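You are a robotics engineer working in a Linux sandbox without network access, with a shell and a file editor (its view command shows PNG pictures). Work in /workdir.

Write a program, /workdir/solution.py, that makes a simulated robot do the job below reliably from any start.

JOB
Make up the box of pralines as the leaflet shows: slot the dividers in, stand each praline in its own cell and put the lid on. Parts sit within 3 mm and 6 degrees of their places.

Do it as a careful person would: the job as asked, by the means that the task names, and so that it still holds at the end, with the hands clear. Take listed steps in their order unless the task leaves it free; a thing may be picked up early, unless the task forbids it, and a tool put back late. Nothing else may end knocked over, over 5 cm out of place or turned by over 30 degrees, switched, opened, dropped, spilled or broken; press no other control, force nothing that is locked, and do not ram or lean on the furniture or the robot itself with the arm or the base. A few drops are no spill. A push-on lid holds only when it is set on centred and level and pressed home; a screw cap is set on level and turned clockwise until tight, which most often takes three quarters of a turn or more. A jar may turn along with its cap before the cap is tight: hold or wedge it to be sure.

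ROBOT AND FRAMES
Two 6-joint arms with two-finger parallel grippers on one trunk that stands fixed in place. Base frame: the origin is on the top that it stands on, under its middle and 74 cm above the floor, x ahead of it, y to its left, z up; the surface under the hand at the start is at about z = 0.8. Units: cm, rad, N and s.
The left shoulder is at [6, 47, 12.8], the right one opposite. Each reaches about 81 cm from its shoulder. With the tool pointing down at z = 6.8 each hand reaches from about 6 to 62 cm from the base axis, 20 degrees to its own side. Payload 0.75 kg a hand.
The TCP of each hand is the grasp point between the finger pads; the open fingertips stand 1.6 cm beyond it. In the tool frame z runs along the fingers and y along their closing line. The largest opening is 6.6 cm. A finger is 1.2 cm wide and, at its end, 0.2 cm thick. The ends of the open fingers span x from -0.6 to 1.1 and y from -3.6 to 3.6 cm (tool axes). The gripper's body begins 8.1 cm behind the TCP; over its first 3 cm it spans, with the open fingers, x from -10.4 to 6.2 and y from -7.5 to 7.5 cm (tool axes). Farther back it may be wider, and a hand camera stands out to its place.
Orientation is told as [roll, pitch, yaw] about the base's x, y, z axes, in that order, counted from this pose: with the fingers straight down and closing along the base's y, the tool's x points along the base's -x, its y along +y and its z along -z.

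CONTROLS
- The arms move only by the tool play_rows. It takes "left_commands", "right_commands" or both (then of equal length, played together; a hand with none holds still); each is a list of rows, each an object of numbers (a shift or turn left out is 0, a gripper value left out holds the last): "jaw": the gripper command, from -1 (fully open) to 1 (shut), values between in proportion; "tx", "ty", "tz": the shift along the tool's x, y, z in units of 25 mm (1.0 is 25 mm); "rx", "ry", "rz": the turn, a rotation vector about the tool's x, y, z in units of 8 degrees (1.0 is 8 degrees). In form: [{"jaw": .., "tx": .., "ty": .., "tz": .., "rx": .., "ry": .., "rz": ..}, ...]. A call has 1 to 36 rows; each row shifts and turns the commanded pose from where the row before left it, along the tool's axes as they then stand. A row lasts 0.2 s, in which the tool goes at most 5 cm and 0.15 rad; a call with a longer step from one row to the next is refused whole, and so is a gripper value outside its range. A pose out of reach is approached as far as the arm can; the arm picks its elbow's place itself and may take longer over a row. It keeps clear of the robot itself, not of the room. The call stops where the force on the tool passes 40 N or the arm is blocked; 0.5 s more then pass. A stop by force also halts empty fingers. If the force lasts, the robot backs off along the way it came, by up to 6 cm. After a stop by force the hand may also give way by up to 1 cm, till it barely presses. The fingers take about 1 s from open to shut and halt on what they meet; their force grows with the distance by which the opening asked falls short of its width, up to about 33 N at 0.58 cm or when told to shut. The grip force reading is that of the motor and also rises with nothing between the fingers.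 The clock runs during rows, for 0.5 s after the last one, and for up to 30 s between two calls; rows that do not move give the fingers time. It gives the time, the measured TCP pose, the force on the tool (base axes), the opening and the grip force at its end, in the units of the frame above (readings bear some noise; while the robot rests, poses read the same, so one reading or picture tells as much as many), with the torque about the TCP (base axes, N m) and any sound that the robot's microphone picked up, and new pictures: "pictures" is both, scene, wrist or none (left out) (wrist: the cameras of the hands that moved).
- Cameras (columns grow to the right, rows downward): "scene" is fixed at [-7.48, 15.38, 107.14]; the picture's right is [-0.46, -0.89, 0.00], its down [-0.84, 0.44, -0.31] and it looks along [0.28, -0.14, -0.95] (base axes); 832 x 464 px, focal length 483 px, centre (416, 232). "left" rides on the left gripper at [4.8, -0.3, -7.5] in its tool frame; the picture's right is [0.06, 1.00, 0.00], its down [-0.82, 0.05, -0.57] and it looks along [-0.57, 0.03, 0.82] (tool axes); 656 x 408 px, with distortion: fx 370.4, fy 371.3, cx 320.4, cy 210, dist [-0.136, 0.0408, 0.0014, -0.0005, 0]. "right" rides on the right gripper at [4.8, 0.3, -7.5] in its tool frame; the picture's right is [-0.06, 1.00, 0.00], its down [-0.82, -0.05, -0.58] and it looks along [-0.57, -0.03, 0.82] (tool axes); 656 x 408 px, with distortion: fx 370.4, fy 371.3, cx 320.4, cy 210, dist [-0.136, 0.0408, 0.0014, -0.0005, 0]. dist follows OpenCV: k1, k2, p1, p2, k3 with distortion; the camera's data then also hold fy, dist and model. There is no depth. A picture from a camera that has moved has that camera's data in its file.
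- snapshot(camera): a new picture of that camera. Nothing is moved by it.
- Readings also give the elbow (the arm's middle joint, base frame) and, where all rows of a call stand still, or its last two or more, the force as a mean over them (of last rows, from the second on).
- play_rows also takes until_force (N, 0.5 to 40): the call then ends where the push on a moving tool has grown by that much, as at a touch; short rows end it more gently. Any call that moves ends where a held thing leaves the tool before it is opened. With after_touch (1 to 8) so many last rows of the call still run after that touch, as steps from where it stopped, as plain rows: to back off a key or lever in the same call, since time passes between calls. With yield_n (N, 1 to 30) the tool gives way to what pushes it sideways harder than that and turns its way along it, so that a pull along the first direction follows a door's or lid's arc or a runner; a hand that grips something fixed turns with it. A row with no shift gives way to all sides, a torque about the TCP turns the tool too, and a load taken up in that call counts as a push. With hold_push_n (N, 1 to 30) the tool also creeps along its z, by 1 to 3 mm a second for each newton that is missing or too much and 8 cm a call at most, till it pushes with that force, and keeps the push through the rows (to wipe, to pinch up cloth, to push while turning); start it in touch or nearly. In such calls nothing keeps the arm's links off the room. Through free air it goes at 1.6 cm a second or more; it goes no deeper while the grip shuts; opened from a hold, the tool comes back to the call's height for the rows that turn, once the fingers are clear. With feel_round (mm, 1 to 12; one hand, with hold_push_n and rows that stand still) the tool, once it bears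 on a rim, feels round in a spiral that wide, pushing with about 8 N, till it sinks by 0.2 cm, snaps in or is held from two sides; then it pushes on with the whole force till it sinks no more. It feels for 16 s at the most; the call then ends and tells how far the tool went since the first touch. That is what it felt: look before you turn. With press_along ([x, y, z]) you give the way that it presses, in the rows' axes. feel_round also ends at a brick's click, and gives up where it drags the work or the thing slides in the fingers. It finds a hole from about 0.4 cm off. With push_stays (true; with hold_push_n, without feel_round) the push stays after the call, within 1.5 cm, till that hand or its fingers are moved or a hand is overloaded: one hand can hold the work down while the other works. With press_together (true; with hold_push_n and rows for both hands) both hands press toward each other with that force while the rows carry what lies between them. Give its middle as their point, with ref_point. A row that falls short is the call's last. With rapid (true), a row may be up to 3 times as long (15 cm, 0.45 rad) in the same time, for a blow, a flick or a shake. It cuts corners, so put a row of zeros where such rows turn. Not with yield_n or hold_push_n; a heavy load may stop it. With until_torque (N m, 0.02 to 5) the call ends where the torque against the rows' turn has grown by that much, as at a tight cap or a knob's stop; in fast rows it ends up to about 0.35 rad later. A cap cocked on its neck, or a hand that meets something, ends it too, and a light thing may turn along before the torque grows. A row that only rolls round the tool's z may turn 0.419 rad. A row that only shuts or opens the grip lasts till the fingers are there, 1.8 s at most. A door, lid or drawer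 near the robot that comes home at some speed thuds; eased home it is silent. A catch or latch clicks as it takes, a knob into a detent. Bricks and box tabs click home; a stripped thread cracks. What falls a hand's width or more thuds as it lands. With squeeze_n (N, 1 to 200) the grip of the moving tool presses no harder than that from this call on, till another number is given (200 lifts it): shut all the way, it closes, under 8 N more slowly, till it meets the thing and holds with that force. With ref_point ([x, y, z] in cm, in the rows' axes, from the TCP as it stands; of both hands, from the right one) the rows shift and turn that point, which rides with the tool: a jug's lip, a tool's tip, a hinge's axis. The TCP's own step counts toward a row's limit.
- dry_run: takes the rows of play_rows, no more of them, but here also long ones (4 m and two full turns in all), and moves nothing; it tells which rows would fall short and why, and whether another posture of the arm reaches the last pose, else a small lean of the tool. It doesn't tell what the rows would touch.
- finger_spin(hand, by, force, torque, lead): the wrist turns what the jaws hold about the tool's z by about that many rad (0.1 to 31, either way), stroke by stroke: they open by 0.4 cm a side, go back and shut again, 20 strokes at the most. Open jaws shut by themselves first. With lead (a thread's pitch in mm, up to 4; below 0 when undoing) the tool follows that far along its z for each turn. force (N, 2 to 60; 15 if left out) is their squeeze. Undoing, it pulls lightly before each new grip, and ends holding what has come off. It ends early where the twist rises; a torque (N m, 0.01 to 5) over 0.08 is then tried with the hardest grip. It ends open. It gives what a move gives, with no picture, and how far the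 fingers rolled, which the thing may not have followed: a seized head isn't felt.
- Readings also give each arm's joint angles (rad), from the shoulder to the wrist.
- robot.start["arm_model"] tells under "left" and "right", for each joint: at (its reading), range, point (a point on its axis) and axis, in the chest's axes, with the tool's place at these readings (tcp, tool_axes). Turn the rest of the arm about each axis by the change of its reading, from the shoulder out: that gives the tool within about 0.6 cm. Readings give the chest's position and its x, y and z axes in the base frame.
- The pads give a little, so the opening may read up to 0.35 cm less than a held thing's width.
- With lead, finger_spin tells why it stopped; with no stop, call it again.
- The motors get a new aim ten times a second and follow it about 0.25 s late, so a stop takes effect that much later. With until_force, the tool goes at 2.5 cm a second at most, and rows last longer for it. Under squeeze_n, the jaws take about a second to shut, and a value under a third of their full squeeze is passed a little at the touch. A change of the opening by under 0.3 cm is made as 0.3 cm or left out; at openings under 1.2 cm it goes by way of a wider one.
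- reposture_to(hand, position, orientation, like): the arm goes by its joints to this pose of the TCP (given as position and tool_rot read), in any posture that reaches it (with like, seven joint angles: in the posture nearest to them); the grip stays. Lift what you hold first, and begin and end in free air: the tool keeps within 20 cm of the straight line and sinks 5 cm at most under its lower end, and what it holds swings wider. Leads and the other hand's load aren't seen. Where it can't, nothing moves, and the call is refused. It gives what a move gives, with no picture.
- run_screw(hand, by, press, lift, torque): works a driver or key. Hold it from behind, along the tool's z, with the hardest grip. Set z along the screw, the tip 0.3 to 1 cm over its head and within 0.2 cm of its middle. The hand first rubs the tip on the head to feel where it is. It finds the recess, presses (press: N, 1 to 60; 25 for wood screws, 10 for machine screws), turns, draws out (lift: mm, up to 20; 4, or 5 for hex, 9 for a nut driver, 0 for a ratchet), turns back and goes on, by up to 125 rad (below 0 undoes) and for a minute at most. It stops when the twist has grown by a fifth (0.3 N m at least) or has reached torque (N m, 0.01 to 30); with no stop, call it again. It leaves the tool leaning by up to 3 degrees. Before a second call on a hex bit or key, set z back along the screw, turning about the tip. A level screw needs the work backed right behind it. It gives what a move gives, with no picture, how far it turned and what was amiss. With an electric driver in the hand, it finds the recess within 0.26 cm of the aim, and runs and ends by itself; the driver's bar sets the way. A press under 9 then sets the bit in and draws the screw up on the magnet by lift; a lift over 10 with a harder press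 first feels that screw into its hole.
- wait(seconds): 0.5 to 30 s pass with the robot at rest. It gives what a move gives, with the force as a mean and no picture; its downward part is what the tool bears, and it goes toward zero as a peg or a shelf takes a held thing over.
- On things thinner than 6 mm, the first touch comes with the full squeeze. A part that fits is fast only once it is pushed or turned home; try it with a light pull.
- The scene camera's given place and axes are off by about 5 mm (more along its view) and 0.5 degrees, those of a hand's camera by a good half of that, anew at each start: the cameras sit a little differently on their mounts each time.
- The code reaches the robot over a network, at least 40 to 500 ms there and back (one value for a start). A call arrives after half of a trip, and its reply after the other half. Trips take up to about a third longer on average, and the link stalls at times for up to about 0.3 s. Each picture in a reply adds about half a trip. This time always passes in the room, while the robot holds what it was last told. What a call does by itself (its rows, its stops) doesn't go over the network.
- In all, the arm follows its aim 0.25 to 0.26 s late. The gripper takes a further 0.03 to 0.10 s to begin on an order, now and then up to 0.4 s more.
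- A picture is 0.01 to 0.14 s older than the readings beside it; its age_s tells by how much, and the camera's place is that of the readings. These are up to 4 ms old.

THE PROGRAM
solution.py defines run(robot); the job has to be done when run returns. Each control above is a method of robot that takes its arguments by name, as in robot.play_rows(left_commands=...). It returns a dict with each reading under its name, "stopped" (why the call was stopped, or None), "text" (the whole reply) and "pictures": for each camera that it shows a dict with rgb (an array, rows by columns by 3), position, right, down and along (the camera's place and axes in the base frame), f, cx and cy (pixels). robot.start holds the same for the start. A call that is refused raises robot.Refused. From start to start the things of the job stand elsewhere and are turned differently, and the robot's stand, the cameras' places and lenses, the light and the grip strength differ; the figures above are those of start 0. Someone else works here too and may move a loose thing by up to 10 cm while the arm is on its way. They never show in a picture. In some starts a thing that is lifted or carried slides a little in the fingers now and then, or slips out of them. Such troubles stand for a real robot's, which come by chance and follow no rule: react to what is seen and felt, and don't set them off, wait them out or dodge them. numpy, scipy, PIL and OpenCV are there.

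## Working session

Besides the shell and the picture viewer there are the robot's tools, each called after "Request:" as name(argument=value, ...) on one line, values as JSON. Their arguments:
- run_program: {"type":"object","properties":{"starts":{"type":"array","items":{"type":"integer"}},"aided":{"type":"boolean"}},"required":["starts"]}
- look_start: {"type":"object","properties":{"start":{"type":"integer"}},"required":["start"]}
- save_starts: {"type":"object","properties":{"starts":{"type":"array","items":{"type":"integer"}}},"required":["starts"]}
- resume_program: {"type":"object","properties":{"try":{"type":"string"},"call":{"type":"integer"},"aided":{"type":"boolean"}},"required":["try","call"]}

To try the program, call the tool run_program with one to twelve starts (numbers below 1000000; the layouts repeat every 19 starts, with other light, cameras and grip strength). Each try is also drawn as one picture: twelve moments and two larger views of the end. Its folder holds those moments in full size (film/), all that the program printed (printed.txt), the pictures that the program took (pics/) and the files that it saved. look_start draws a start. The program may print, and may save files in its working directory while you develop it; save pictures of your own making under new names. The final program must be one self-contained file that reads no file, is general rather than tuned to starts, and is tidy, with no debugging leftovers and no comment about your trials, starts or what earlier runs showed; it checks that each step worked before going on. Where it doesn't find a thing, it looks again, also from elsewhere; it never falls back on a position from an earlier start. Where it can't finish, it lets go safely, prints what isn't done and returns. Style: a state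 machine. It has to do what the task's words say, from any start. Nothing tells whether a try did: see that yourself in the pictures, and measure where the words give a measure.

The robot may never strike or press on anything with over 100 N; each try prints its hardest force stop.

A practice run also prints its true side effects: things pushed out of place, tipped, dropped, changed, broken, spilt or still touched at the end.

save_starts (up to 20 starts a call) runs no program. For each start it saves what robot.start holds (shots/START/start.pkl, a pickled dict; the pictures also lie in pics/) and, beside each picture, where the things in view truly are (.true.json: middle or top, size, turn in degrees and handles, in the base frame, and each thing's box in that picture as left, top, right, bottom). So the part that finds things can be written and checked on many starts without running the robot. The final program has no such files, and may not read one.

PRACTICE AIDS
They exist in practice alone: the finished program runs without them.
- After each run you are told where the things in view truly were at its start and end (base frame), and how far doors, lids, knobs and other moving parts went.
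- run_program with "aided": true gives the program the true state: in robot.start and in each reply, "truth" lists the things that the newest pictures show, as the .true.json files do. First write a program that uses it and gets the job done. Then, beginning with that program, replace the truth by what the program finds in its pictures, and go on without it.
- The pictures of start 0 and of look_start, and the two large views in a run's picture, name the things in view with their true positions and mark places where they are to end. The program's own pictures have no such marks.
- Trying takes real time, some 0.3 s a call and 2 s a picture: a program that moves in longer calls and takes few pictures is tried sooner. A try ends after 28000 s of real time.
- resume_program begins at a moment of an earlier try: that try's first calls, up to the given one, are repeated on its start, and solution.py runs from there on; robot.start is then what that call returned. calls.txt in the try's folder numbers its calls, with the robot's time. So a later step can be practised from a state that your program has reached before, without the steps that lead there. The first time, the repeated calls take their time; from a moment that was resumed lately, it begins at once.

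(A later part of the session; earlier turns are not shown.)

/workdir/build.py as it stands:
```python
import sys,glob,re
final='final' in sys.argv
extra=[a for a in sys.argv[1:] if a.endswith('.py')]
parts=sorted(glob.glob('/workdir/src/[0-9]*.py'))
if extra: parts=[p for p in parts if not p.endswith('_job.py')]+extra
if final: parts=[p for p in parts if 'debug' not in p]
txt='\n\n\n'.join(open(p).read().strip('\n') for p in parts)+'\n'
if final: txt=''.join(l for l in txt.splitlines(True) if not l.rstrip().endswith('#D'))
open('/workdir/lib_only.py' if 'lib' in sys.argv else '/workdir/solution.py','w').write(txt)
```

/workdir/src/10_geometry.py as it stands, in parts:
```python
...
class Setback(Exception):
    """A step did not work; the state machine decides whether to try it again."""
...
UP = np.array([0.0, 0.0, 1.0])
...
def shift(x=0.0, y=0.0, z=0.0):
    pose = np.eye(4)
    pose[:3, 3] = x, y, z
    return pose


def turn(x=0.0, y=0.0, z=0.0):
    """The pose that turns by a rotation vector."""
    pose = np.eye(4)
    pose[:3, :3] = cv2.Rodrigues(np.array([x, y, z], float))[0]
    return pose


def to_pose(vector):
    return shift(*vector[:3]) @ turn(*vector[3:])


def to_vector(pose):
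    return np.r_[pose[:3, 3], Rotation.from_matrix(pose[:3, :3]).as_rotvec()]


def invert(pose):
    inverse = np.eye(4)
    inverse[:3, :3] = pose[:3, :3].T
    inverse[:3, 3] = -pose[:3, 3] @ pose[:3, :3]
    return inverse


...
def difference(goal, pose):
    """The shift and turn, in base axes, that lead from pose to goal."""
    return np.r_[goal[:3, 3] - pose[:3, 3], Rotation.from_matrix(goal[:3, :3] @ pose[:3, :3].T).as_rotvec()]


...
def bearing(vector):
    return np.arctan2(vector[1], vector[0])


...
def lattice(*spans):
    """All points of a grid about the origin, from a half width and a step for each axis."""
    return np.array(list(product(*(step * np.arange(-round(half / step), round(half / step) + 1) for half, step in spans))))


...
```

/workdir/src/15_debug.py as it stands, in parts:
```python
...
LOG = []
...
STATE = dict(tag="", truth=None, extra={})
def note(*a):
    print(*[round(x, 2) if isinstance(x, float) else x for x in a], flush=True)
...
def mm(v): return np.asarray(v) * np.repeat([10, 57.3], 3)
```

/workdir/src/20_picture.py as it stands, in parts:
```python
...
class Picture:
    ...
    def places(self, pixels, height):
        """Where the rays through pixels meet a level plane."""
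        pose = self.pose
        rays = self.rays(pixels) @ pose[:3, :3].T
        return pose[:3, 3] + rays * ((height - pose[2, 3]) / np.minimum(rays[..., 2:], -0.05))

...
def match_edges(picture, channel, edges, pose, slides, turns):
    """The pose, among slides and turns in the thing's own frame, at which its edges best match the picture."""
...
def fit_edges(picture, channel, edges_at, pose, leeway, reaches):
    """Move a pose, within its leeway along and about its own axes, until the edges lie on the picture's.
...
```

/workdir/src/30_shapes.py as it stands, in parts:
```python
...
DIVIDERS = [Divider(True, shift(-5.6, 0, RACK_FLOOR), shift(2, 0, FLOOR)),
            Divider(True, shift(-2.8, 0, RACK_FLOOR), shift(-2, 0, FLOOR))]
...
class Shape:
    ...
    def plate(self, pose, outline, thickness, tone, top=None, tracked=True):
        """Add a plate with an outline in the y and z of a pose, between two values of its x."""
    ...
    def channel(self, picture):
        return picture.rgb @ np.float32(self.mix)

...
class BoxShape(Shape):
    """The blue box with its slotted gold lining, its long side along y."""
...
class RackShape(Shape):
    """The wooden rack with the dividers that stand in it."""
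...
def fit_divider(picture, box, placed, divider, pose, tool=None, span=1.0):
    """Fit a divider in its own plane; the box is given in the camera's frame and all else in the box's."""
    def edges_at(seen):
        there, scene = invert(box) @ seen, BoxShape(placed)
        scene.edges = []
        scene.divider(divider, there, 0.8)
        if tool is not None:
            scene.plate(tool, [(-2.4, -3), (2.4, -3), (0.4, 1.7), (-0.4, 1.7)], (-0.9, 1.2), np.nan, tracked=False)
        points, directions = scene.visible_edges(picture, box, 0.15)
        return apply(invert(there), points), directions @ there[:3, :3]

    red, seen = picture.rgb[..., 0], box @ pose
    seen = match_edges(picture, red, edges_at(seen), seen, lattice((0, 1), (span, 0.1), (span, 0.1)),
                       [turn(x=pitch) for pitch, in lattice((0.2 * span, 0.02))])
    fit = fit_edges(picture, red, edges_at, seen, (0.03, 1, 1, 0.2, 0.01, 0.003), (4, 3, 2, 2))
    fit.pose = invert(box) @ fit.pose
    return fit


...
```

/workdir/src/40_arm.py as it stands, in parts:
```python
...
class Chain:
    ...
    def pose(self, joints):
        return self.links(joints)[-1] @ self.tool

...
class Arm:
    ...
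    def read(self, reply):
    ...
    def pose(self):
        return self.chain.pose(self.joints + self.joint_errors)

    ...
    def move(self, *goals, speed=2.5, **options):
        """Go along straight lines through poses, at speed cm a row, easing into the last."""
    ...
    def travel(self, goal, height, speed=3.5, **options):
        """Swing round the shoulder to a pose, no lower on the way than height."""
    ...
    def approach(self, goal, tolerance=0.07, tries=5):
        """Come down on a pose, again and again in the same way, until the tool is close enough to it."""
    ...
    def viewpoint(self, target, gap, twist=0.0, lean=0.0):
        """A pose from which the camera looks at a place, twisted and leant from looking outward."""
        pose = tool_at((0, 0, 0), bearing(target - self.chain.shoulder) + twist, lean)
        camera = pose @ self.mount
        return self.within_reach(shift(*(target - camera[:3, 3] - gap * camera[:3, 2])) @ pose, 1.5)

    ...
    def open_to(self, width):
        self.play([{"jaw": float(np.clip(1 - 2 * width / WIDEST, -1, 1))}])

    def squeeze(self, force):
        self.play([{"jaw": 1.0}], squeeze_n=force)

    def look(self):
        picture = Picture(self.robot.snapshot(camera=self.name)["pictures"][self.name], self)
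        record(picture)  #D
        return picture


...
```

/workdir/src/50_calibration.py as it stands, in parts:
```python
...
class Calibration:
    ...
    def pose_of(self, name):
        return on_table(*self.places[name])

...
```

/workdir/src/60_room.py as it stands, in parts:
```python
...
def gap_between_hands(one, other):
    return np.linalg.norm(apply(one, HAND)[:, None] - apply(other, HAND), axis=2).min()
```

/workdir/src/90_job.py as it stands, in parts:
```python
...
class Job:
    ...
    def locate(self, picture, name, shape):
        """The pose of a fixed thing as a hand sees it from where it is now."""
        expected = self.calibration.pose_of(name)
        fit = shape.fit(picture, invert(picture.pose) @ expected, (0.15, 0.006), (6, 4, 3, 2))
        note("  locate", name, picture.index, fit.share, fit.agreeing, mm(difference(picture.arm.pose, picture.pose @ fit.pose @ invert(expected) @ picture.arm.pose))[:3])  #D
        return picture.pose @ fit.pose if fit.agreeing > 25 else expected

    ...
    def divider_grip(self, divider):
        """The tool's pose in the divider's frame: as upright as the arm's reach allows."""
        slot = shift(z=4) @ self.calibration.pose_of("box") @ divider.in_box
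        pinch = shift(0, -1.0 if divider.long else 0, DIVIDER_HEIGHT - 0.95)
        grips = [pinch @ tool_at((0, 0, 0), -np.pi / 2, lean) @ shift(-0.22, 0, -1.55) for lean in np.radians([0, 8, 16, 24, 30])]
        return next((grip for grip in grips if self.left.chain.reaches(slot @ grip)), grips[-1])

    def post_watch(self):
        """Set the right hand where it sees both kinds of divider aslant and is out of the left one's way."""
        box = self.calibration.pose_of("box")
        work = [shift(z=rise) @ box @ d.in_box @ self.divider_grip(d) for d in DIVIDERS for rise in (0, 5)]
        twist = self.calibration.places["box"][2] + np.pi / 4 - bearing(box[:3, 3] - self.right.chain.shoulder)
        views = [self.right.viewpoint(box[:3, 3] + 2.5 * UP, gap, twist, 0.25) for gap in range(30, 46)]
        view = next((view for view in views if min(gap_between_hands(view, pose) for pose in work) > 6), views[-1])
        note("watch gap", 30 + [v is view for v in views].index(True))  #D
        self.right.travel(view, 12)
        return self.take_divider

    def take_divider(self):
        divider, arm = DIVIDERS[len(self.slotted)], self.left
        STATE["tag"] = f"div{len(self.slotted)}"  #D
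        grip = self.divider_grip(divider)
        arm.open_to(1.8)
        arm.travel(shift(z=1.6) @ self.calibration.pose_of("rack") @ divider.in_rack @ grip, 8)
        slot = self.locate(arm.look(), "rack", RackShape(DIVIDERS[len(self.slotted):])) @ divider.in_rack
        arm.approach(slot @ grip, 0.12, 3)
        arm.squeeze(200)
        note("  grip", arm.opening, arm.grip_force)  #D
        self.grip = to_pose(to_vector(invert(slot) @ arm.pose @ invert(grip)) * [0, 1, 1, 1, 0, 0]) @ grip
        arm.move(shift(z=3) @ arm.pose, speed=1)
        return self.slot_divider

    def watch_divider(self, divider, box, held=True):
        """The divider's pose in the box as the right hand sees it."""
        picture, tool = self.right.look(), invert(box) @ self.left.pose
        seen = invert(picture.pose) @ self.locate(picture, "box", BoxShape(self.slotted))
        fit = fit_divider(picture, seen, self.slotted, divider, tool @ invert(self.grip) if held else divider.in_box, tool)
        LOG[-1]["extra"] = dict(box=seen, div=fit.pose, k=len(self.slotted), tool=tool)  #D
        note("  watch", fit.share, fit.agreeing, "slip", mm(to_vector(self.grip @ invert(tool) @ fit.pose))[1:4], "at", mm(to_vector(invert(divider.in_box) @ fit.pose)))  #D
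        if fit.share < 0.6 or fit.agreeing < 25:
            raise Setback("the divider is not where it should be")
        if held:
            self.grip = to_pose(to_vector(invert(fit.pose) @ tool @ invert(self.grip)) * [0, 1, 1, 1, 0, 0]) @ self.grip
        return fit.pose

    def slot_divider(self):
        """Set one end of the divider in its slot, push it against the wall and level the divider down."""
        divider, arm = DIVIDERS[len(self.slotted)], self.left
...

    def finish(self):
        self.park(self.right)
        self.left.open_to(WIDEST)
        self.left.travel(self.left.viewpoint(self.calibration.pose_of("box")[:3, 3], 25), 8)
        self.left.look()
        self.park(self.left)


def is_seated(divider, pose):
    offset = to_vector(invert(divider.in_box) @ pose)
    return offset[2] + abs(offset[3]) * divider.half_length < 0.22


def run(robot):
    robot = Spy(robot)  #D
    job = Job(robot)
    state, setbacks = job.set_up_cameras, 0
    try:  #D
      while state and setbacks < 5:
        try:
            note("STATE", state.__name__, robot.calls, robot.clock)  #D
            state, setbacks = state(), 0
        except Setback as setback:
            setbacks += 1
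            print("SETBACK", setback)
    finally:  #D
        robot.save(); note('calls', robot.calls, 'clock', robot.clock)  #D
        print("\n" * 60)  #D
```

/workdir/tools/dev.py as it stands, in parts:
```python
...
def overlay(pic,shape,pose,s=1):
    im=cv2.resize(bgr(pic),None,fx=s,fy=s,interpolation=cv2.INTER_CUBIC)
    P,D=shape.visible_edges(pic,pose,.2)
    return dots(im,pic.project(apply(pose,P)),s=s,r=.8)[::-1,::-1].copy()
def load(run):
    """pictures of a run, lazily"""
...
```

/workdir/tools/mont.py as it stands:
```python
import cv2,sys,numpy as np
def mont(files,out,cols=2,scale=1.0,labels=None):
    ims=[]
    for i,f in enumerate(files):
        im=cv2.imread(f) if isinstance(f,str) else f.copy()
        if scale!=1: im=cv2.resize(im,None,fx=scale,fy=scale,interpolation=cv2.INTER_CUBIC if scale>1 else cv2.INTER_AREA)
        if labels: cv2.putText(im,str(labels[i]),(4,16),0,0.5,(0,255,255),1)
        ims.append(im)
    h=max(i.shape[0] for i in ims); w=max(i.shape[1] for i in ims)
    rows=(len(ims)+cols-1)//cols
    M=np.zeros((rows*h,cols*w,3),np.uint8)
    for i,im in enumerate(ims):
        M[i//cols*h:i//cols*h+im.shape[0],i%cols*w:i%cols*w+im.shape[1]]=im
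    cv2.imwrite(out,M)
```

```bash
cd /workdir && cat > t19.py <<'E'
exec(open('tools/dev.py').read())
st,log,get=load('013_start2')
M0=None
for i,l in enumerate(log):
    if l['cam']!='left' : continue
    p=get(i);M=invert(p.arm.chain.pose(p.joints))@p.given_pose
    if M0 is None: M0=M;print(list(l['data'].keys()))
    print(i,l['tag'],mm(to_vector(M@invert(M0))),l['data'].get('age_s'))
E
python3 t19.py
```

```text
['position', 'right', 'down', 'along', 'f', 'cx', 'cy', 'fy', 'dist', 'model', 'age_s']
0  [ 0. -0.  0.  0.  0.  0.] 0.028
1  [-0.02  0.24  0.17  0.04  0.08  0.09] 0.027
5  [-0.01  0.24  0.17 -0.02  0.09  0.11] 0.028
11  [-0.28  0.07  0.45 -0.02 -0.05  0.05] 0.035
12  [-0.23 -0.13  0.28  0.   -0.04 -0.04] 0.019
13  [-0.25  0.09  0.15  0.01  0.05  0.01] 0.029
14  [-0.67  0.29  0.29  0.08 -0.01  0.  ] 0.04
15  [-0.19  0.15  0.31  0.01  0.02  0.02] 0.047
16  [-0.03  0.01  0.71  0.16 -0.    0.16] 0.038
17 div0 [-0.33  0.05  0.59  0.02 -0.15 -0.01] 0.03
18 div0 [-0.49  0.06  0.31  0.07 -0.11  0.06] 0.039
21 div1 [-0.64  0.2   0.35  0.06 -0.06  0.1 ] 0.049
22 div1 [-0.3  -0.15  0.06  0.1  -0.   -0.01] 0.025
25 div2 [-0.4   0.03  0.2   0.07 -0.04 -0.03] 0.047
26 div2 [-0.01 -0.06  0.23 -0.03  0.06  0.09] 0.031
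29 div3 [-0.38  0.15  0.19  0.02 -0.1   0.07] 0.042
30 div3 [-0.23  0.24  0.12 -0.11  0.06  0.05] 0.033
33 div3 [-0.19  0.33  0.21 -0.1   0.08  0.05] 0.048
36 div3 [ 0.04 -0.01  0.34 -0.    0.01  0.1 ] 0.042
39 div3 [-0.26  0.22  0.25 -0.04  0.01  0.06] 0.047
42 div3 [-0.1   0.16  0.31 -0.03  0.06  0.  ] 0.041
```

```bash
cd /workdir && python3 - <<'E'
s=open('src/30_shapes.py').read()
s=s.replace('''    red, seen = picture.rgb[..., 0], box @ pose
    seen = match_edges(picture, red, edges_at(seen), seen, lattice((0, 1), (span, 0.1), (span, 0.1)),
                       [turn(x=pitch) for pitch, in lattice((0.2 * span, 0.02))])
    fit = fit_edges(picture, red, edges_at, seen, (0.03, 1, 1, 0.2, 0.01, 0.003), (4, 3, 2, 2))
''','''    gold, seen = BoxShape().channel(picture), box @ pose
    seen = match_edges(picture, gold, edges_at(seen), seen, lattice((0, 1), (span, 0.1), (span, 0.1)),
                       [turn(x=pitch) for pitch, in lattice((0.2 * span, 0.02))])
    fit = fit_edges(picture, gold, edges_at, seen, (0.02, 0.1 + span, 1, 0.2, 0.005, 0.002), (4, 3, 2, 2))
''')
open('src/30_shapes.py','w').write(s)
s=open('src/90_job.py').read()
i=s.index("    def post_watch");j=s.index("    def finish")
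s=s[:i]+'''    def post_watch(self):
        """Set the right hand where it sees the face of the next dividers and is out of the left one's way."""
        box, long = self.calibration.pose_of("box"), DIVIDERS[len(self.slotted)].long
        work = [shift(z=rise) @ box @ d.in_box @ self.divider_grip(d) for d in DIVIDERS if d.long == long for rise in (0, 5)]
        twist = self.calibration.places["box"][2] + (0.7 if long else 1.5) - bearing(box[:3, 3] - self.right.chain.shoulder)
        views = [self.right.viewpoint(box[:3, 3] + 2.5 * UP, gap, twist, 0.25) for gap in range(28, 46)]
        view = next((view for view in views if min(gap_between_hands(view, pose) for pose in work) > 5), views[-1])
        note("watch gap", 28 + [v is view for v in views].index(True))  #D
        self.right.travel(view, 14)
        return self.take_divider

    def take_divider(self):
        divider, arm = DIVIDERS[len(self.slotted)], self.left
        STATE["tag"] = f"div{len(self.slotted)}"  #D
        grip = self.divider_grip(divider)
        arm.open_to(1.8)
        arm.travel(shift(z=1.6) @ self.calibration.pose_of("rack") @ divider.in_rack @ grip, 8)
        slot = self.locate(arm.look(), "rack", RackShape(DIVIDERS[len(self.slotted):])) @ divider.in_rack
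        arm.approach(slot @ grip, 0.12, 3)
        arm.squeeze(200)
        note("  grip", arm.opening, arm.grip_force)  #D
        self.grip = to_pose(to_vector(invert(slot) @ arm.pose @ invert(grip)) * [0, 1, 1, 1, 0, 0]) @ grip
        arm.move(shift(z=3) @ arm.pose, speed=1)
        return self.slot_divider

    def watch_divider(self, divider, box, expected, span):
        """Fit the divider as the right hand sees it, near an expected pose in the box."""
        picture, tool = self.right.look(), invert(box) @ self.left.pose
        seen = invert(picture.pose) @ self.locate(picture, "box", BoxShape(self.slotted))
        fit = fit_divider(picture, seen, self.slotted, divider, expected, tool, span)
        LOG[-1]["extra"] = dict(box=seen, div=fit.pose, k=len(self.slotted), tool=tool)  #D
        note("  watch", fit.share, fit.agreeing, "slip", mm(to_vector(self.grip @ invert(tool) @ fit.pose))[1:4], "at", mm(to_vector(invert(divider.in_box) @ fit.pose)))  #D
        return fit

    def slot_divider(self):
        """Set one end of the divider in its slot, push it against the wall and level the divider down."""
        divider, arm = DIVIDERS[len(self.slotted)], self.left
        box, tilt = self.calibration.pose_of("box"), 0.43 / divider.half_length

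        def tool_for(along, height, pitch):
            return box @ divider.in_box @ shift(0, along, height) @ turn(x=pitch) @ self.grip

        arm.travel(tool_for(0.1, 3.2, tilt), min(9, arm.pose[2, 3] + 1))
        box = self.locate(arm.look(), "box", BoxShape(self.slotted))
        tool = invert(box) @ arm.pose
        held = self.watch_divider(divider, box, tool @ invert(self.grip), 1.0)
        if held.share < 0.6 or held.agreeing < 25:
            raise Setback("the divider is not in the fingers")
        self.grip = to_pose(to_vector(invert(held.pose) @ tool @ invert(self.grip)) * [0, 1, 1, 1, 0, 0]) @ self.grip
        arm.approach(tool_for(0.1, 2.66, tilt))
        arm.move(tool_for(0.1, 1.7, tilt), speed=0.2, trust=0)  #D
        note("  P1", mm(to_vector(invert(tool_for(0.1, 1.7, tilt)) @ arm.pose)), arm.reply["left_wrist_force"])  #D
        self.watch_divider(divider, box, invert(box) @ arm.pose @ invert(self.grip), 0.2)  #D
        arm.move(tool_for(0.1, 1.7, tilt), tool_for(-0.17, 1.55, tilt), tool_for(-0.15, 1.1, 0), speed=0.2, trust=0)
        note("  P3", mm(to_vector(invert(tool_for(-0.15, 1.1, 0)) @ arm.pose)), arm.reply["left_wrist_force"])  #D
        if difference(arm.pose, tool_for(-0.15, 1.1, 0))[2] < 0.4:
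            arm.move(tool_for(0, 0.8, 0), tool_for(0, -0.2, 0), speed=0.25, trust=0)
            note("  P4", mm(to_vector(invert(tool_for(0, 0, 0)) @ arm.pose)), arm.reply["left_wrist_force"])  #D
        if difference(arm.pose, tool_for(0, 0, 0))[2] > 0.3 or not is_seated(
                divider, self.watch_divider(divider, box, divider.in_box, 0.0)):
            arm.move(tool_for(0, 3.2, 0), speed=0.6, trust=0)
            raise Setback("the divider did not go into its slots")
        arm.open_to(1.3)
        arm.move(shift(z=4) @ arm.pose, speed=1)
        self.slotted.append(divider)
        if len(self.slotted) == len(DIVIDERS):
            return self.finish
        return self.take_divider if DIVIDERS[len(self.slotted)].long == divider.long else self.post_watch

'''+s[j:]
s=s.replace('''def is_seated(divider, pose):
    offset = to_vector(invert(divider.in_box) @ pose)
    return offset[2] + abs(offset[3]) * divider.half_length < 0.22''','''def is_seated(divider, fit):
    offset = to_vector(invert(divider.in_box) @ fit.pose)
    return fit.share > 0.7 and offset[2] + abs(offset[3]) * divider.half_length < 0.22''')
s=s.replace('''        print("\\n" * 60)  #D''','''        print(" " * 3000)  #D''')
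open('src/90_job.py','w').write(s)
E
python3 build.py
```

```text
(no output)
```

Request:
run_program(starts=[2,5,6,42])

```text
start 2: the program ran to its end; ended at 283 s after 150 calls; force stops 0; side effects: none; picture: runs/015_start2/film.png
truly, at the start (base frame, cm): long divider middle [20.9, 36.0, 1.7], turned -90.0 degrees; long divider middle [23.7, 36.0, 1.7], turned -90.0 degrees; short divider middle [26.5, 36.0, 1.7], turned -90.0 degrees; short divider middle [29.3, 36.0, 1.7], turned -90.0 degrees; short divider middle [32.1, 36.0, 1.7], turned -90.0 degrees; dark praline middle [49.1, 1.4, 1.2], turned -140.0 degrees; dark praline middle [42.7, -35.0, 1.2], turned 162.0 degrees; dark praline middle [43.4, -9.4, 1.2], turned 29.0 degrees; dark praline middle [35.5, -26.6, 2.6], turned 141.0 degrees; cherry praline middle [35.4, -14.7, 2.7], turned 142.0 degrees; cherry praline middle [19.2, -9.7, 1.3], turned -171.0 degrees; cherry praline middle [12.3, -5.3, 1.3], turned 55.0 degrees; cherry praline middle [12.5, -17.6, 1.3], turned -17.0 degrees; pistachio praline middle [32.0, -6.8, 2.6], turned 147.0 degrees; pistachio praline middle [18.9, -21.5, 1.2], turned 102.0 degrees; layered praline middle [43.9, -2.4, 1.2], turned 8.0 degrees
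truly, at the end (base frame, cm): long divider middle [33.1, 10.0, 2.1], turned -90.0 degrees; long divider middle [29.1, 10.0, 2.1], turned -90.0 degrees; short divider middle [31.1, 5.9, 2.1], turned 0.0 degrees; short divider middle [31.0, 10.0, 2.1], turned 1.0 degrees; short divider middle [31.0, 13.9, 2.1], turned 0.0 degrees; dark praline middle [49.1, 1.4, 1.2], turned -140.0 degrees; dark praline middle [42.7, -35.0, 1.2], turned 162.0 degrees; dark praline middle [43.4, -9.4, 1.2], turned 29.0 degrees; dark praline middle [35.5, -26.6, 2.6], turned 141.0 degrees; cherry praline middle [35.4, -14.7, 2.7], turned 142.0 degrees; cherry praline middle [19.2, -9.7, 1.3], turned -171.0 degrees; cherry praline middle [12.3, -5.3, 1.3], turned 55.0 degrees; cherry praline middle [12.5, -17.6, 1.3], turned -17.0 degrees; pistachio praline middle [32.0, -6.8, 2.6], turned 147.0 degrees; pistachio praline middle [18.9, -21.5, 1.2], turned 102.0 degrees; layered praline middle [43.9, -2.4, 1.2], turned 8.0 degrees

start 5: the program ran to its end; ended at 279 s after 151 calls; force stops 0; side effects: praline short0 is still touched; picture: runs/015_start5/film.png
truly, at the start (base frame, cm): long divider middle [20.9, 21.0, 1.7], turned -90.0 degrees; long divider middle [23.7, 21.0, 1.7], turned -90.0 degrees; short divider middle [26.5, 21.0, 1.7], turned -90.0 degrees; short divider middle [29.3, 21.0, 1.7], turned -90.0 degrees; short divider middle [32.1, 21.0, 1.7], turned -90.0 degrees; dark praline middle [33.0, -33.9, 2.6], turned 144.0 degrees; dark praline middle [49.4, -21.5, 1.2], turned 129.0 degrees; dark praline middle [38.7, -50.4, 1.2], turned -10.0 degrees; dark praline middle [43.7, -24.3, 1.2], turned 51.0 degrees; cherry praline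 middle [45.7, -43.5, 1.3], turned -121.0 degrees; cherry praline middle [26.3, -49.3, 1.3], turned 65.0 degrees; cherry praline middle [26.7, -28.8, 2.7], turned 169.0 degrees; cherry praline middle [34.1, -26.1, 2.7], turned 69.0 degrees; pistachio praline middle [18.1, -28.9, 1.2], turned -99.0 degrees; pistachio praline middle [50.3, -10.5, 1.2], turned 175.0 degrees; layered praline middle [32.7, -52.0, 1.2], turned 80.0 degrees
truly, at the end (base frame, cm): long divider middle [33.0, -5.1, 2.1], turned -90.0 degrees; long divider middle [29.1, -5.1, 2.1], turned -90.0 degrees; short divider middle [31.0, -9.0, 5.0], turned 0.0 degrees; short divider middle [29.3, 21.0, 1.7], turned -90.0 degrees; short divider middle [32.1, 21.0, 1.7], turned -90.0 degrees; dark praline middle [33.0, -33.9, 2.6], turned 144.0 degrees; dark praline middle [49.4, -21.5, 1.2], turned 129.0 degrees; dark praline middle [38.7, -50.4, 1.2], turned -10.0 degrees; dark praline middle [43.7, -24.3, 1.2], turned 51.0 degrees; cherry praline middle [45.7, -43.5, 1.3], turned -121.0 degrees; cherry praline middle [26.3, -49.3, 1.3], turned 65.0 degrees; cherry praline middle [26.7, -28.8, 2.7], turned 169.0 degrees; cherry praline middle [34.1, -26.1, 2.7], turned 69.0 degrees; pistachio praline middle [18.1, -28.9, 1.2], turned -99.0 degrees; pistachio praline middle [50.3, -10.5, 1.2], turned 175.0 degrees; layered praline middle [32.7, -52.0, 1.2], turned 80.0 degrees

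start 6: the program ran to its end; ended at 54 s after 30 calls; force stops 0; side effects: none; picture: runs/015_start6/film.png
truly, at the start (base frame, cm): long divider middle [10.9, 26.0, 1.7], turned -90.0 degrees; long divider middle [13.7, 26.0, 1.7], turned -90.0 degrees; short divider middle [16.5, 26.0, 1.7], turned -90.0 degrees; short divider middle [19.3, 26.0, 1.7], turned -90.0 degrees; short divider middle [22.1, 26.0, 1.7], turned -90.0 degrees; dark praline middle [35.9, 2.3, 1.2], turned -173.0 degrees; dark praline middle [7.4, -10.9, 1.2], turned -153.0 degrees; dark praline middle [17.4, -15.1, 1.4], turned 0.0 degrees; cherry praline middle [24.3, -47.8, 1.3], turned 55.0 degrees; cherry praline middle [32.4, -40.7, 1.3], turned -16.0 degrees; cherry praline middle [39.3, -21.3, 1.3], turned 105.0 degrees; cherry praline middle [25.4, -28.9, 2.7], turned 44.0 degrees; pistachio praline middle [30.3, -13.8, 1.2], turned 119.0 degrees; pistachio praline middle [33.3, -25.8, 1.4], turned 90.0 degrees; layered praline middle [17.9, -31.1, 2.6], turned 165.0 degrees; layered praline middle [20.8, -21.3, 2.6], turned 154.0 degrees
truly, at the end (base frame, cm): long divider middle [10.9, 26.0, 1.7], turned -90.0 degrees; long divider middle [13.7, 26.0, 1.7], turned -90.0 degrees; short divider middle [16.5, 26.0, 1.7], turned -90.0 degrees; short divider middle [19.3, 26.0, 1.7], turned -90.0 degrees; short divider middle [22.1, 26.0, 1.7], turned -90.0 degrees; dark praline middle [35.9, 2.3, 1.2], turned -173.0 degrees; dark praline middle [7.4, -10.9, 1.2], turned -153.0 degrees; dark praline middle [17.4, -15.1, 1.4], turned 0.0 degrees; cherry praline middle [24.3, -47.8, 1.3], turned 55.0 degrees; cherry praline middle [32.4, -40.7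, 1.3], turned -16.0 degrees; cherry praline middle [39.3, -21.3, 1.3], turned 105.0 degrees; cherry praline middle [25.4, -28.9, 2.7], turned 44.0 degrees; pistachio praline middle [30.3, -13.8, 1.2], turned 119.0 degrees; pistachio praline middle [33.3, -25.8, 1.4], turned 90.0 degrees; layered praline middle [17.9, -31.1, 2.6], turned 165.0 degrees; layered praline middle [20.8, -21.3, 2.6], turned 154.0 degrees

start 42: the program ran to its end; ended at 286 s after 159 calls; force stops 0; side effects: none; picture: runs/015_start42/film.png
truly, at the start (base frame, cm): long divider middle [15.9, 31.0, 1.7], turned -90.0 degrees; long divider middle [18.7, 31.0, 1.7], turned -90.0 degrees; short divider middle [21.5, 31.0, 1.7], turned -90.0 degrees; short divider middle [24.3, 31.0, 1.7], turned -90.0 degrees; short divider middle [27.1, 31.0, 1.7], turned -90.0 degrees; dark praline middle [7.9, 9.6, 1.2], turned -117.0 degrees; dark praline middle [29.0, -15.0, 2.6], turned 153.0 degrees; dark praline middle [6.1, -11.7, 1.2], turned -50.0 degrees; dark praline middle [21.9, -18.4, 2.6], turned 150.0 degrees; cherry praline middle [43.8, -25.0, 1.3], turned -77.0 degrees; cherry praline middle [38.2, 3.3, 1.3], turned 161.0 degrees; cherry praline middle [23.9, -41.5, 1.3], turned 25.0 degrees; cherry praline middle [9.5, -18.7, 1.3], turned -147.0 degrees; pistachio praline middle [13.4, 2.9, 1.2], turned 33.0 degrees; pistachio praline middle [37.4, 10.0, 1.2], turned -142.0 degrees; layered praline middle [27.7, -9.1, 1.2], turned 113.0 degrees
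truly, at the end (base frame, cm): long divider middle [28.0, 5.0, 2.1], turned -90.0 degrees; long divider middle [24.1, 5.0, 2.1], turned -90.0 degrees; short divider middle [26.0, 1.0, 2.1], turned 0.0 degrees; short divider middle [26.0, 5.0, 2.1], turned 0.0 degrees; short divider middle [26.1, 9.0, 2.1], turned 0.0 degrees; dark praline middle [7.9, 9.6, 1.2], turned -117.0 degrees; dark praline middle [29.0, -15.0, 2.6], turned 153.0 degrees; dark praline middle [6.1, -11.7, 1.2], turned -50.0 degrees; dark praline middle [21.9, -18.4, 2.6], turned 150.0 degrees; cherry praline middle [43.8, -25.0, 1.3], turned -77.0 degrees; cherry praline middle [38.2, 3.3, 1.3], turned 161.0 degrees; cherry praline middle [23.9, -41.5, 1.3], turned 25.0 degrees; cherry praline middle [9.5, -18.7, 1.3], turned -147.0 degrees; pistachio praline middle [13.4, 2.9, 1.2], turned 33.0 degrees; pistachio praline middle [37.4, 10.0, 1.2], turned -142.0 degrees; layered praline middle [27.7, -9.1, 1.2], turned 113.0 degrees
```

```bash
cd /workdir && echo S6; grep -v '^ *$' runs/015_start6/printed.txt | cut -c1-130| head -24; echo S5; grep -v '^ *$' runs/015_start5/printed.txt | sed -n '/watch gap/,$p' | grep -v 'locate\|STATE\|grip' | cut -c1-130 | sed 's/  */ /g' | head -52
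```

```text
S6
STATE set_up_cameras 0 0
STATE find_box 10 14.2
box right 7 0.98 290 [-10.27  -9.85   5.06   1.65   3.01   0.24]
STATE calibrate 15 19.8
box right 8 0.96 187 [0.65 0.96 0.45 0.15 0.05 0.07]
box right 9 0.97 231 [-0.61 -0.91 -0.68  0.04 -0.1   0.05]
box right 10 0.98 222 [-1.26 -0.07  0.88  0.03  0.08  0.11]
box left 11 0.99 268 [17.96 -6.45  1.97 -0.23 -2.77  1.29]
box left 12 0.97 249 [-0.36 -0.56  0.95 -0.2   0.    0.13]
box left 13 0.95 171 [ 0.68  1.67 -0.84  0.23  0.14  0.05]
box left 14 0.97 222 [ 0.48  1.79  0.2   0.04 -0.16  0.09]
STATE find_rack 30 53.3
SETBACK the rack was not found
STATE find_rack 30 53.3
SETBACK the rack was not found
STATE find_rack 30 53.3
SETBACK the rack was not found
STATE find_rack 30 53.3
SETBACK the rack was not found
STATE find_rack 30 53.3
SETBACK the rack was not found
calls 30 clock 53.3
S5
watch gap 35
 approach 1 [ 0.96 1.02 0.06 0.15 0.17 -0.11]
 watch 1.0 131 slip [1.12 0.07 0.21] at [-0.11 1.99 29.67 3.5 0.44 0.15]
 approach 1 [-0.11 -0.47 -0.3 -0.04 -0.12 -0.14]
 P1 [-0.56 0.31 -2.34 0.01 -0.08 -0.05] [10.8, -21.4, 1.3]
 watch 0.99 123 slip [ 0.35 -0.26 -0.07] at [ 0.31 1. 19.13 2.86 0.06 0.03]
 P3 [-0.82 1.87 -5.51 -0.28 -0.19 0.47] [11.5, -20.2, 4.7]
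SETBACK the divider did not go into its slots
 watch 0.99 132 slip [0.17 0.6 0.53] at [ 1.09 -0.55 48.49 2.25 -0.81 -0.04]
 approach 4 [ 0.56 0.45 -2.26 0.24 -0.12 -0.04]
 P1 [ 0.63 -0.37 1.53 0.24 0.27 0.05] [-4.4, 7.9, 2.8]
 watch 0.84 131 slip [ 0.17 -0.93 -0.07] at [-0.46 1.79 14.55 3.21 0.35 -0.09]
 P3 [ 1. -0.4 2.11 0.28 0.63 0.13] [13.4, -24.6, 0.0]
 P4 [0.85 0.08 0.13 0.41 0.22 0.12] [-5.7, 9.6, 5.8]
 watch 0.94 148 slip [-0.58 0.17 -0.4 ] at [-0.03 0.33 -0.05 -0.18 0.15 -0.01]
 approach 1 [ 1.01 1.15 -0.32 0.09 0.02 0.05]
 watch 1.0 132 slip [0.61 0.12 0.05] at [-0.83 3.22 32.21 3.45 0.09 0.24]
 approach 2 [-0.29 -0.05 1.83 0.08 0.07 0.19]
 P1 [-0.78 -0.19 -1.32 0.11 0.04 -0.32] [2.0, -3.9, 4.1]
 watch 0.91 149 slip [ 0.74 0.02 -0.59] at [-0.31 1.11 18.45 2.46 0.28 0.28]
 P3 [0.23 0.47 0.63 0.31 0.1 0.12] [10.5, -24.6, -1.2]
 P4 [-0.75 1.02 0.12 -0.17 -0.06 -0.02] [1.2, -2.8, 4.3]
 watch 0.92 143 slip [ 0.43 0.8 -0.53] at [-0.02 -0.36 0.78 -0.6 0.18 -0. ]
watch gap 38
 approach 2 [ 0.28 0.97 -0.69 -0. 0.19 -0.08]
 watch 0.95 99 slip [ 0.04 -0.79 -0.39] at [-0.26 3.07 33.53 3.47 0.32 -0.22]
 approach 5 [-0.11 -0.36 0.37 0.04 0.11 -0.18]
 P1 [ 2.41 0.99 5.15 -0.41 0.05 0.11] [-4.8, 21.1, 0.0]
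 watch 0.87 100 slip [ 0.88 0.17 -0.14] at [ 1.15 1.86 11.54 3.87 -0.36 0.09]
 P3 [ 2.34 0.39 3.92 -0.38 0.09 0.19] [7.7, -28.5, -3.1]
 P4 [ 0.72 0.23 0.56 -0.05 -0.35 0.08] [0.0, -1.4, 7.8]
 watch 0.61 63 slip [-0.07 0.92 0.03] at [ 0. 0.16 0.11 -0.32 0. -0. ]
SETBACK the divider did not go into its slots
 watch 0.96 114 slip [ 0.28 0.16 -0.15] at [ 1.31 0.86 28.35 3.82 -0.26 0.31]
 approach 5 [-1.09 -1.37 0.86 -0.24 0.04 -0.13]
 P1 [ 2. 0.37 2.85 -0.09 0.17 0.13] [3.3, -10.1, 3.2]
 watch 0.91 107 slip [ 0.77 0.7 -0.42] at [ 0.41 2.38 14.31 3.71 -0.08 -0.07]
 P3 [-0.44 -0.83 -0.5 0.02 -0.19 -0.15] [7.3, -28.4, -0.8]
 P4 [-1.26 -0.52 0.48 0.02 -0.11 -0.25] [0.8, -3.7, 4.6]
 watch 0.64 67 slip [ 1.55 1.13 -0.2 ] at [ 0. 0.17 1.34 -0.31 0.01 0. ]
SETBACK the divider did not go into its slots
 watch 0.95 115 slip [ 1.11 -0.17 -0.25] at [-3.56 0.86 48.43 3.48 1.46 0.15]
 approach 5 [ 0.02 -0.96 6.08 -0.42 -0.37 0.12]
SETBACK the left hand did not get to its place
 watch 0.97 115 slip [-0.23 0.02 0.55] at [-1.13 -2.68 37.87 3.78 0.65 0.17]
 approach 5 [-0.75 -0.17 2.75 0.04 0.05 -0.05]
 P1 [-1.19 0.07 -0.28 0.1 -0.19 -0.22] [-2.4, 7.4, 1.0]
 watch 0.9 96 slip [-0.96 0.45 -0.31] at [-0.01 -1.02 18.16 3.48 0.27 0.15]
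 P3 [-1.52 -0.93 -2.48 0.11 -0.08 -0.13] [6.9, -27.0, -1.4]
 P4 [-0.63 -0.49 -0.5 0.44 -0.01 -0.15] [-0.3, -1.0, 3.0]
 watch 0.67 72 slip [ 0.76 1.56 -0.32] at [ 0. 0.45 2.3 -0.33 0.03 0. ]
SETBACK the divider did not go into its slots
```

```bash
cd /workdir && for s in 2 42; do echo S$s; grep  'SETBACK\|P3\|P4' runs/015_start$s/printed.txt | cut -c1-100 | sed 's/  */ /g'; grep -A2 P4 runs/015_start$s/printed.txt | grep watch | sed 's/  */ /g' | cut -c1-100; done; cat > t17.py <<'E'
exec(open('tools/dev.py').read())
st,log,get=load('015_start5');ims=[]
idx=[i for i,l in enumerate(log) if l['cam']=='right' and l['tag']=='div2'];print(idx)
for i in idx[0],idx[2]:
    p=get(i);e=p.extra;k=e['k'];S=BoxShape(DIVIDERS[:k]);S.edges=[];S.divider(DIVIDERS[k],e['div'],.8)
    S.plate(e['tool'], [(-2.4, -3), (2.4, -3), (0.4, 1.7), (-0.4, 1.7)], (-0.9, 1.2), np.nan, tracked=False)
    im=overlay(p,S,e['box'],3)
    ims.append(im[380:820,680:1280])
mont(ims,'v/a.png',cols=2)
E
python3 t17.py
```

```text
S2
 P3 [-0.1 1.8 -2.85 -0.33 0.28 0.31] [9.0, -12.2, 1.9]
 P4 [-0.78 1.41 -1.53 -0.16 -0.3 -0.03] [0.5, -0.6, 7.7]
SETBACK the divider did not go into its slots
 P3 [ 1.12 0.44 2.74 0.03 0.5 -0.19] [8.5, -13.5, -1.4]
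 P4 [-0.55 0.99 0.03 0.15 -0.01 -0.11] [2.1, -4.2, 12.5]
 P3 [ 1.41 0.03 1.83 -0.07 0.27 -0.01] [6.4, -13.8, -2.1]
 P4 [ 0.05 0.63 0.13 -0.19 -0.4 -0.02] [-1.2, 1.1, 5.0]
 P3 [ 0.93 0.78 1.23 -0.31 0.27 0.06] [8.8, -14.5, -2.2]
 P4 [-0.35 0.32 0.43 0.18 -0.18 0.12] [2.1, -5.9, 9.6]
 P3 [ 0.56 0.68 1.13 0.09 0.14 -0.2 ] [7.1, -11.9, -2.6]
 P4 [ 0.04 1.1 0.44 0.04 -0.08 -0.35] [-1.1, 1.6, 7.1]
 P3 [ 1.12 0.4 0.41 -0.01 0.05 -0.01] [7.4, -9.6, -2.0]
 P4 [ 0.5 0. -0.13 0.1 -0.18 -0.16] [1.0, -2.1, 6.1]
 watch 0.99 159 slip [0.49 0.89 1.68] at [-0. -0.41 2.35 1.38 0.11 -0. ]
 watch 1.0 158 slip [ 0.02 0.23 -0.07] at [-0. -0.54 0.21 -0.08 0.11 0. ]
 watch 0.95 152 slip [-0.32 0.36 0.14] at [ 0. -0.44 0.15 -0.25 0.12 -0. ]
 watch 0.94 96 slip [0.38 0.38 0.01] at [-0.01 -0.04 -0.07 -0.17 0.04 0. ]
 watch 0.94 110 slip [ 0.1 0.63 -0.36] at [-0.01 0.09 0.19 -0.44 0.05 0. ]
 watch 0.93 103 slip [-0.36 0.05 -0.05] at [-0.01 0.07 0.16 -0.23 0.05 0. ]
S42
 P3 [-0.11 -0.94 1.98 0.08 0.08 0.26] [8.3, -16.0, -2.2]
 P4 [ 0.39 -1.65 0.07 -0.01 -0.06 0.13] [-1.6, 3.1, 4.9]
 P3 [ 0.2 0.09 2.16 -0.11 0.04 -0.09] [4.5, -12.3, -3.2]
 P4 [-0.39 -0.35 0.56 -0.19 -0.26 0.01] [1.0, -2.2, 6.1]
 P3 [-0.95 0.12 2.44 -0.16 0.27 -0.11] [8.1, -17.7, -1.6]
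 P4 [-1.18 0.52 0.22 0.09 0. -0.19] [0.1, 0.9, 6.9]
 P3 [ 0.38 -0.83 -3.76 0.41 0.26 -0.04] [6.8, -13.0, 2.4]
 P4 [ -0.85 -1.4 -10.28 1.06 -0.25 -0.25] [-0.2, 1.2, 21.3]
SETBACK the divider did not go into its slots
 P3 [-0.12 -1.33 -3.2 0.53 -0.05 -0.07] [4.6, -10.9, 3.1]
 P4 [-1.9 -2.24 -9.76 1.21 -0.62 -0.28] [-0.4, 0.6, 19.3]
SETBACK the divider did not go into its slots
 P3 [ 0.77 0.27 1.45 -0.09 -0.1 -0.09] [5.5, -13.1, -2.8]
 P4 [ 0.39 -0.59 0.49 0.32 -0.19 -0.12] [0.6, -3.1, 10.6]
 P3 [ 0.06 0.03 1.2 -0.06 0.21 0.12] [7.7, -12.7, -1.9]
 P4 [-0.54 -0.3 0.37 -0.03 -0.16 0.16] [1.7, -3.0, 7.7]
 watch 0.96 88 slip [ 0.44 -0.09 -0.12] at [-0.03 0.8 -0.16 -0.18 0.04 -0. ]
 watch 0.84 78 slip [0.59 0.44 0.03] at [-0.01 0.1 -0.19 -0.23 0.07 -0.01]
 watch 0.96 114 slip [1.13 0.36 0. ] at [-0.01 -0.05 0.15 0.01 0.08 0. ]
 watch 0.9 90 slip [-0.2 0.71 -0.09] at [-0.01 -0.03 0.14 -0.28 0.05 -0. ]
 watch 0.97 77 slip [0.39 0.38 0.29] at [-0.01 -0.22 0.01 0.13 0.03 -0. ]
[32, 33, 34, 36, 37, 38, 40, 42, 43, 44, 46, 47]
```

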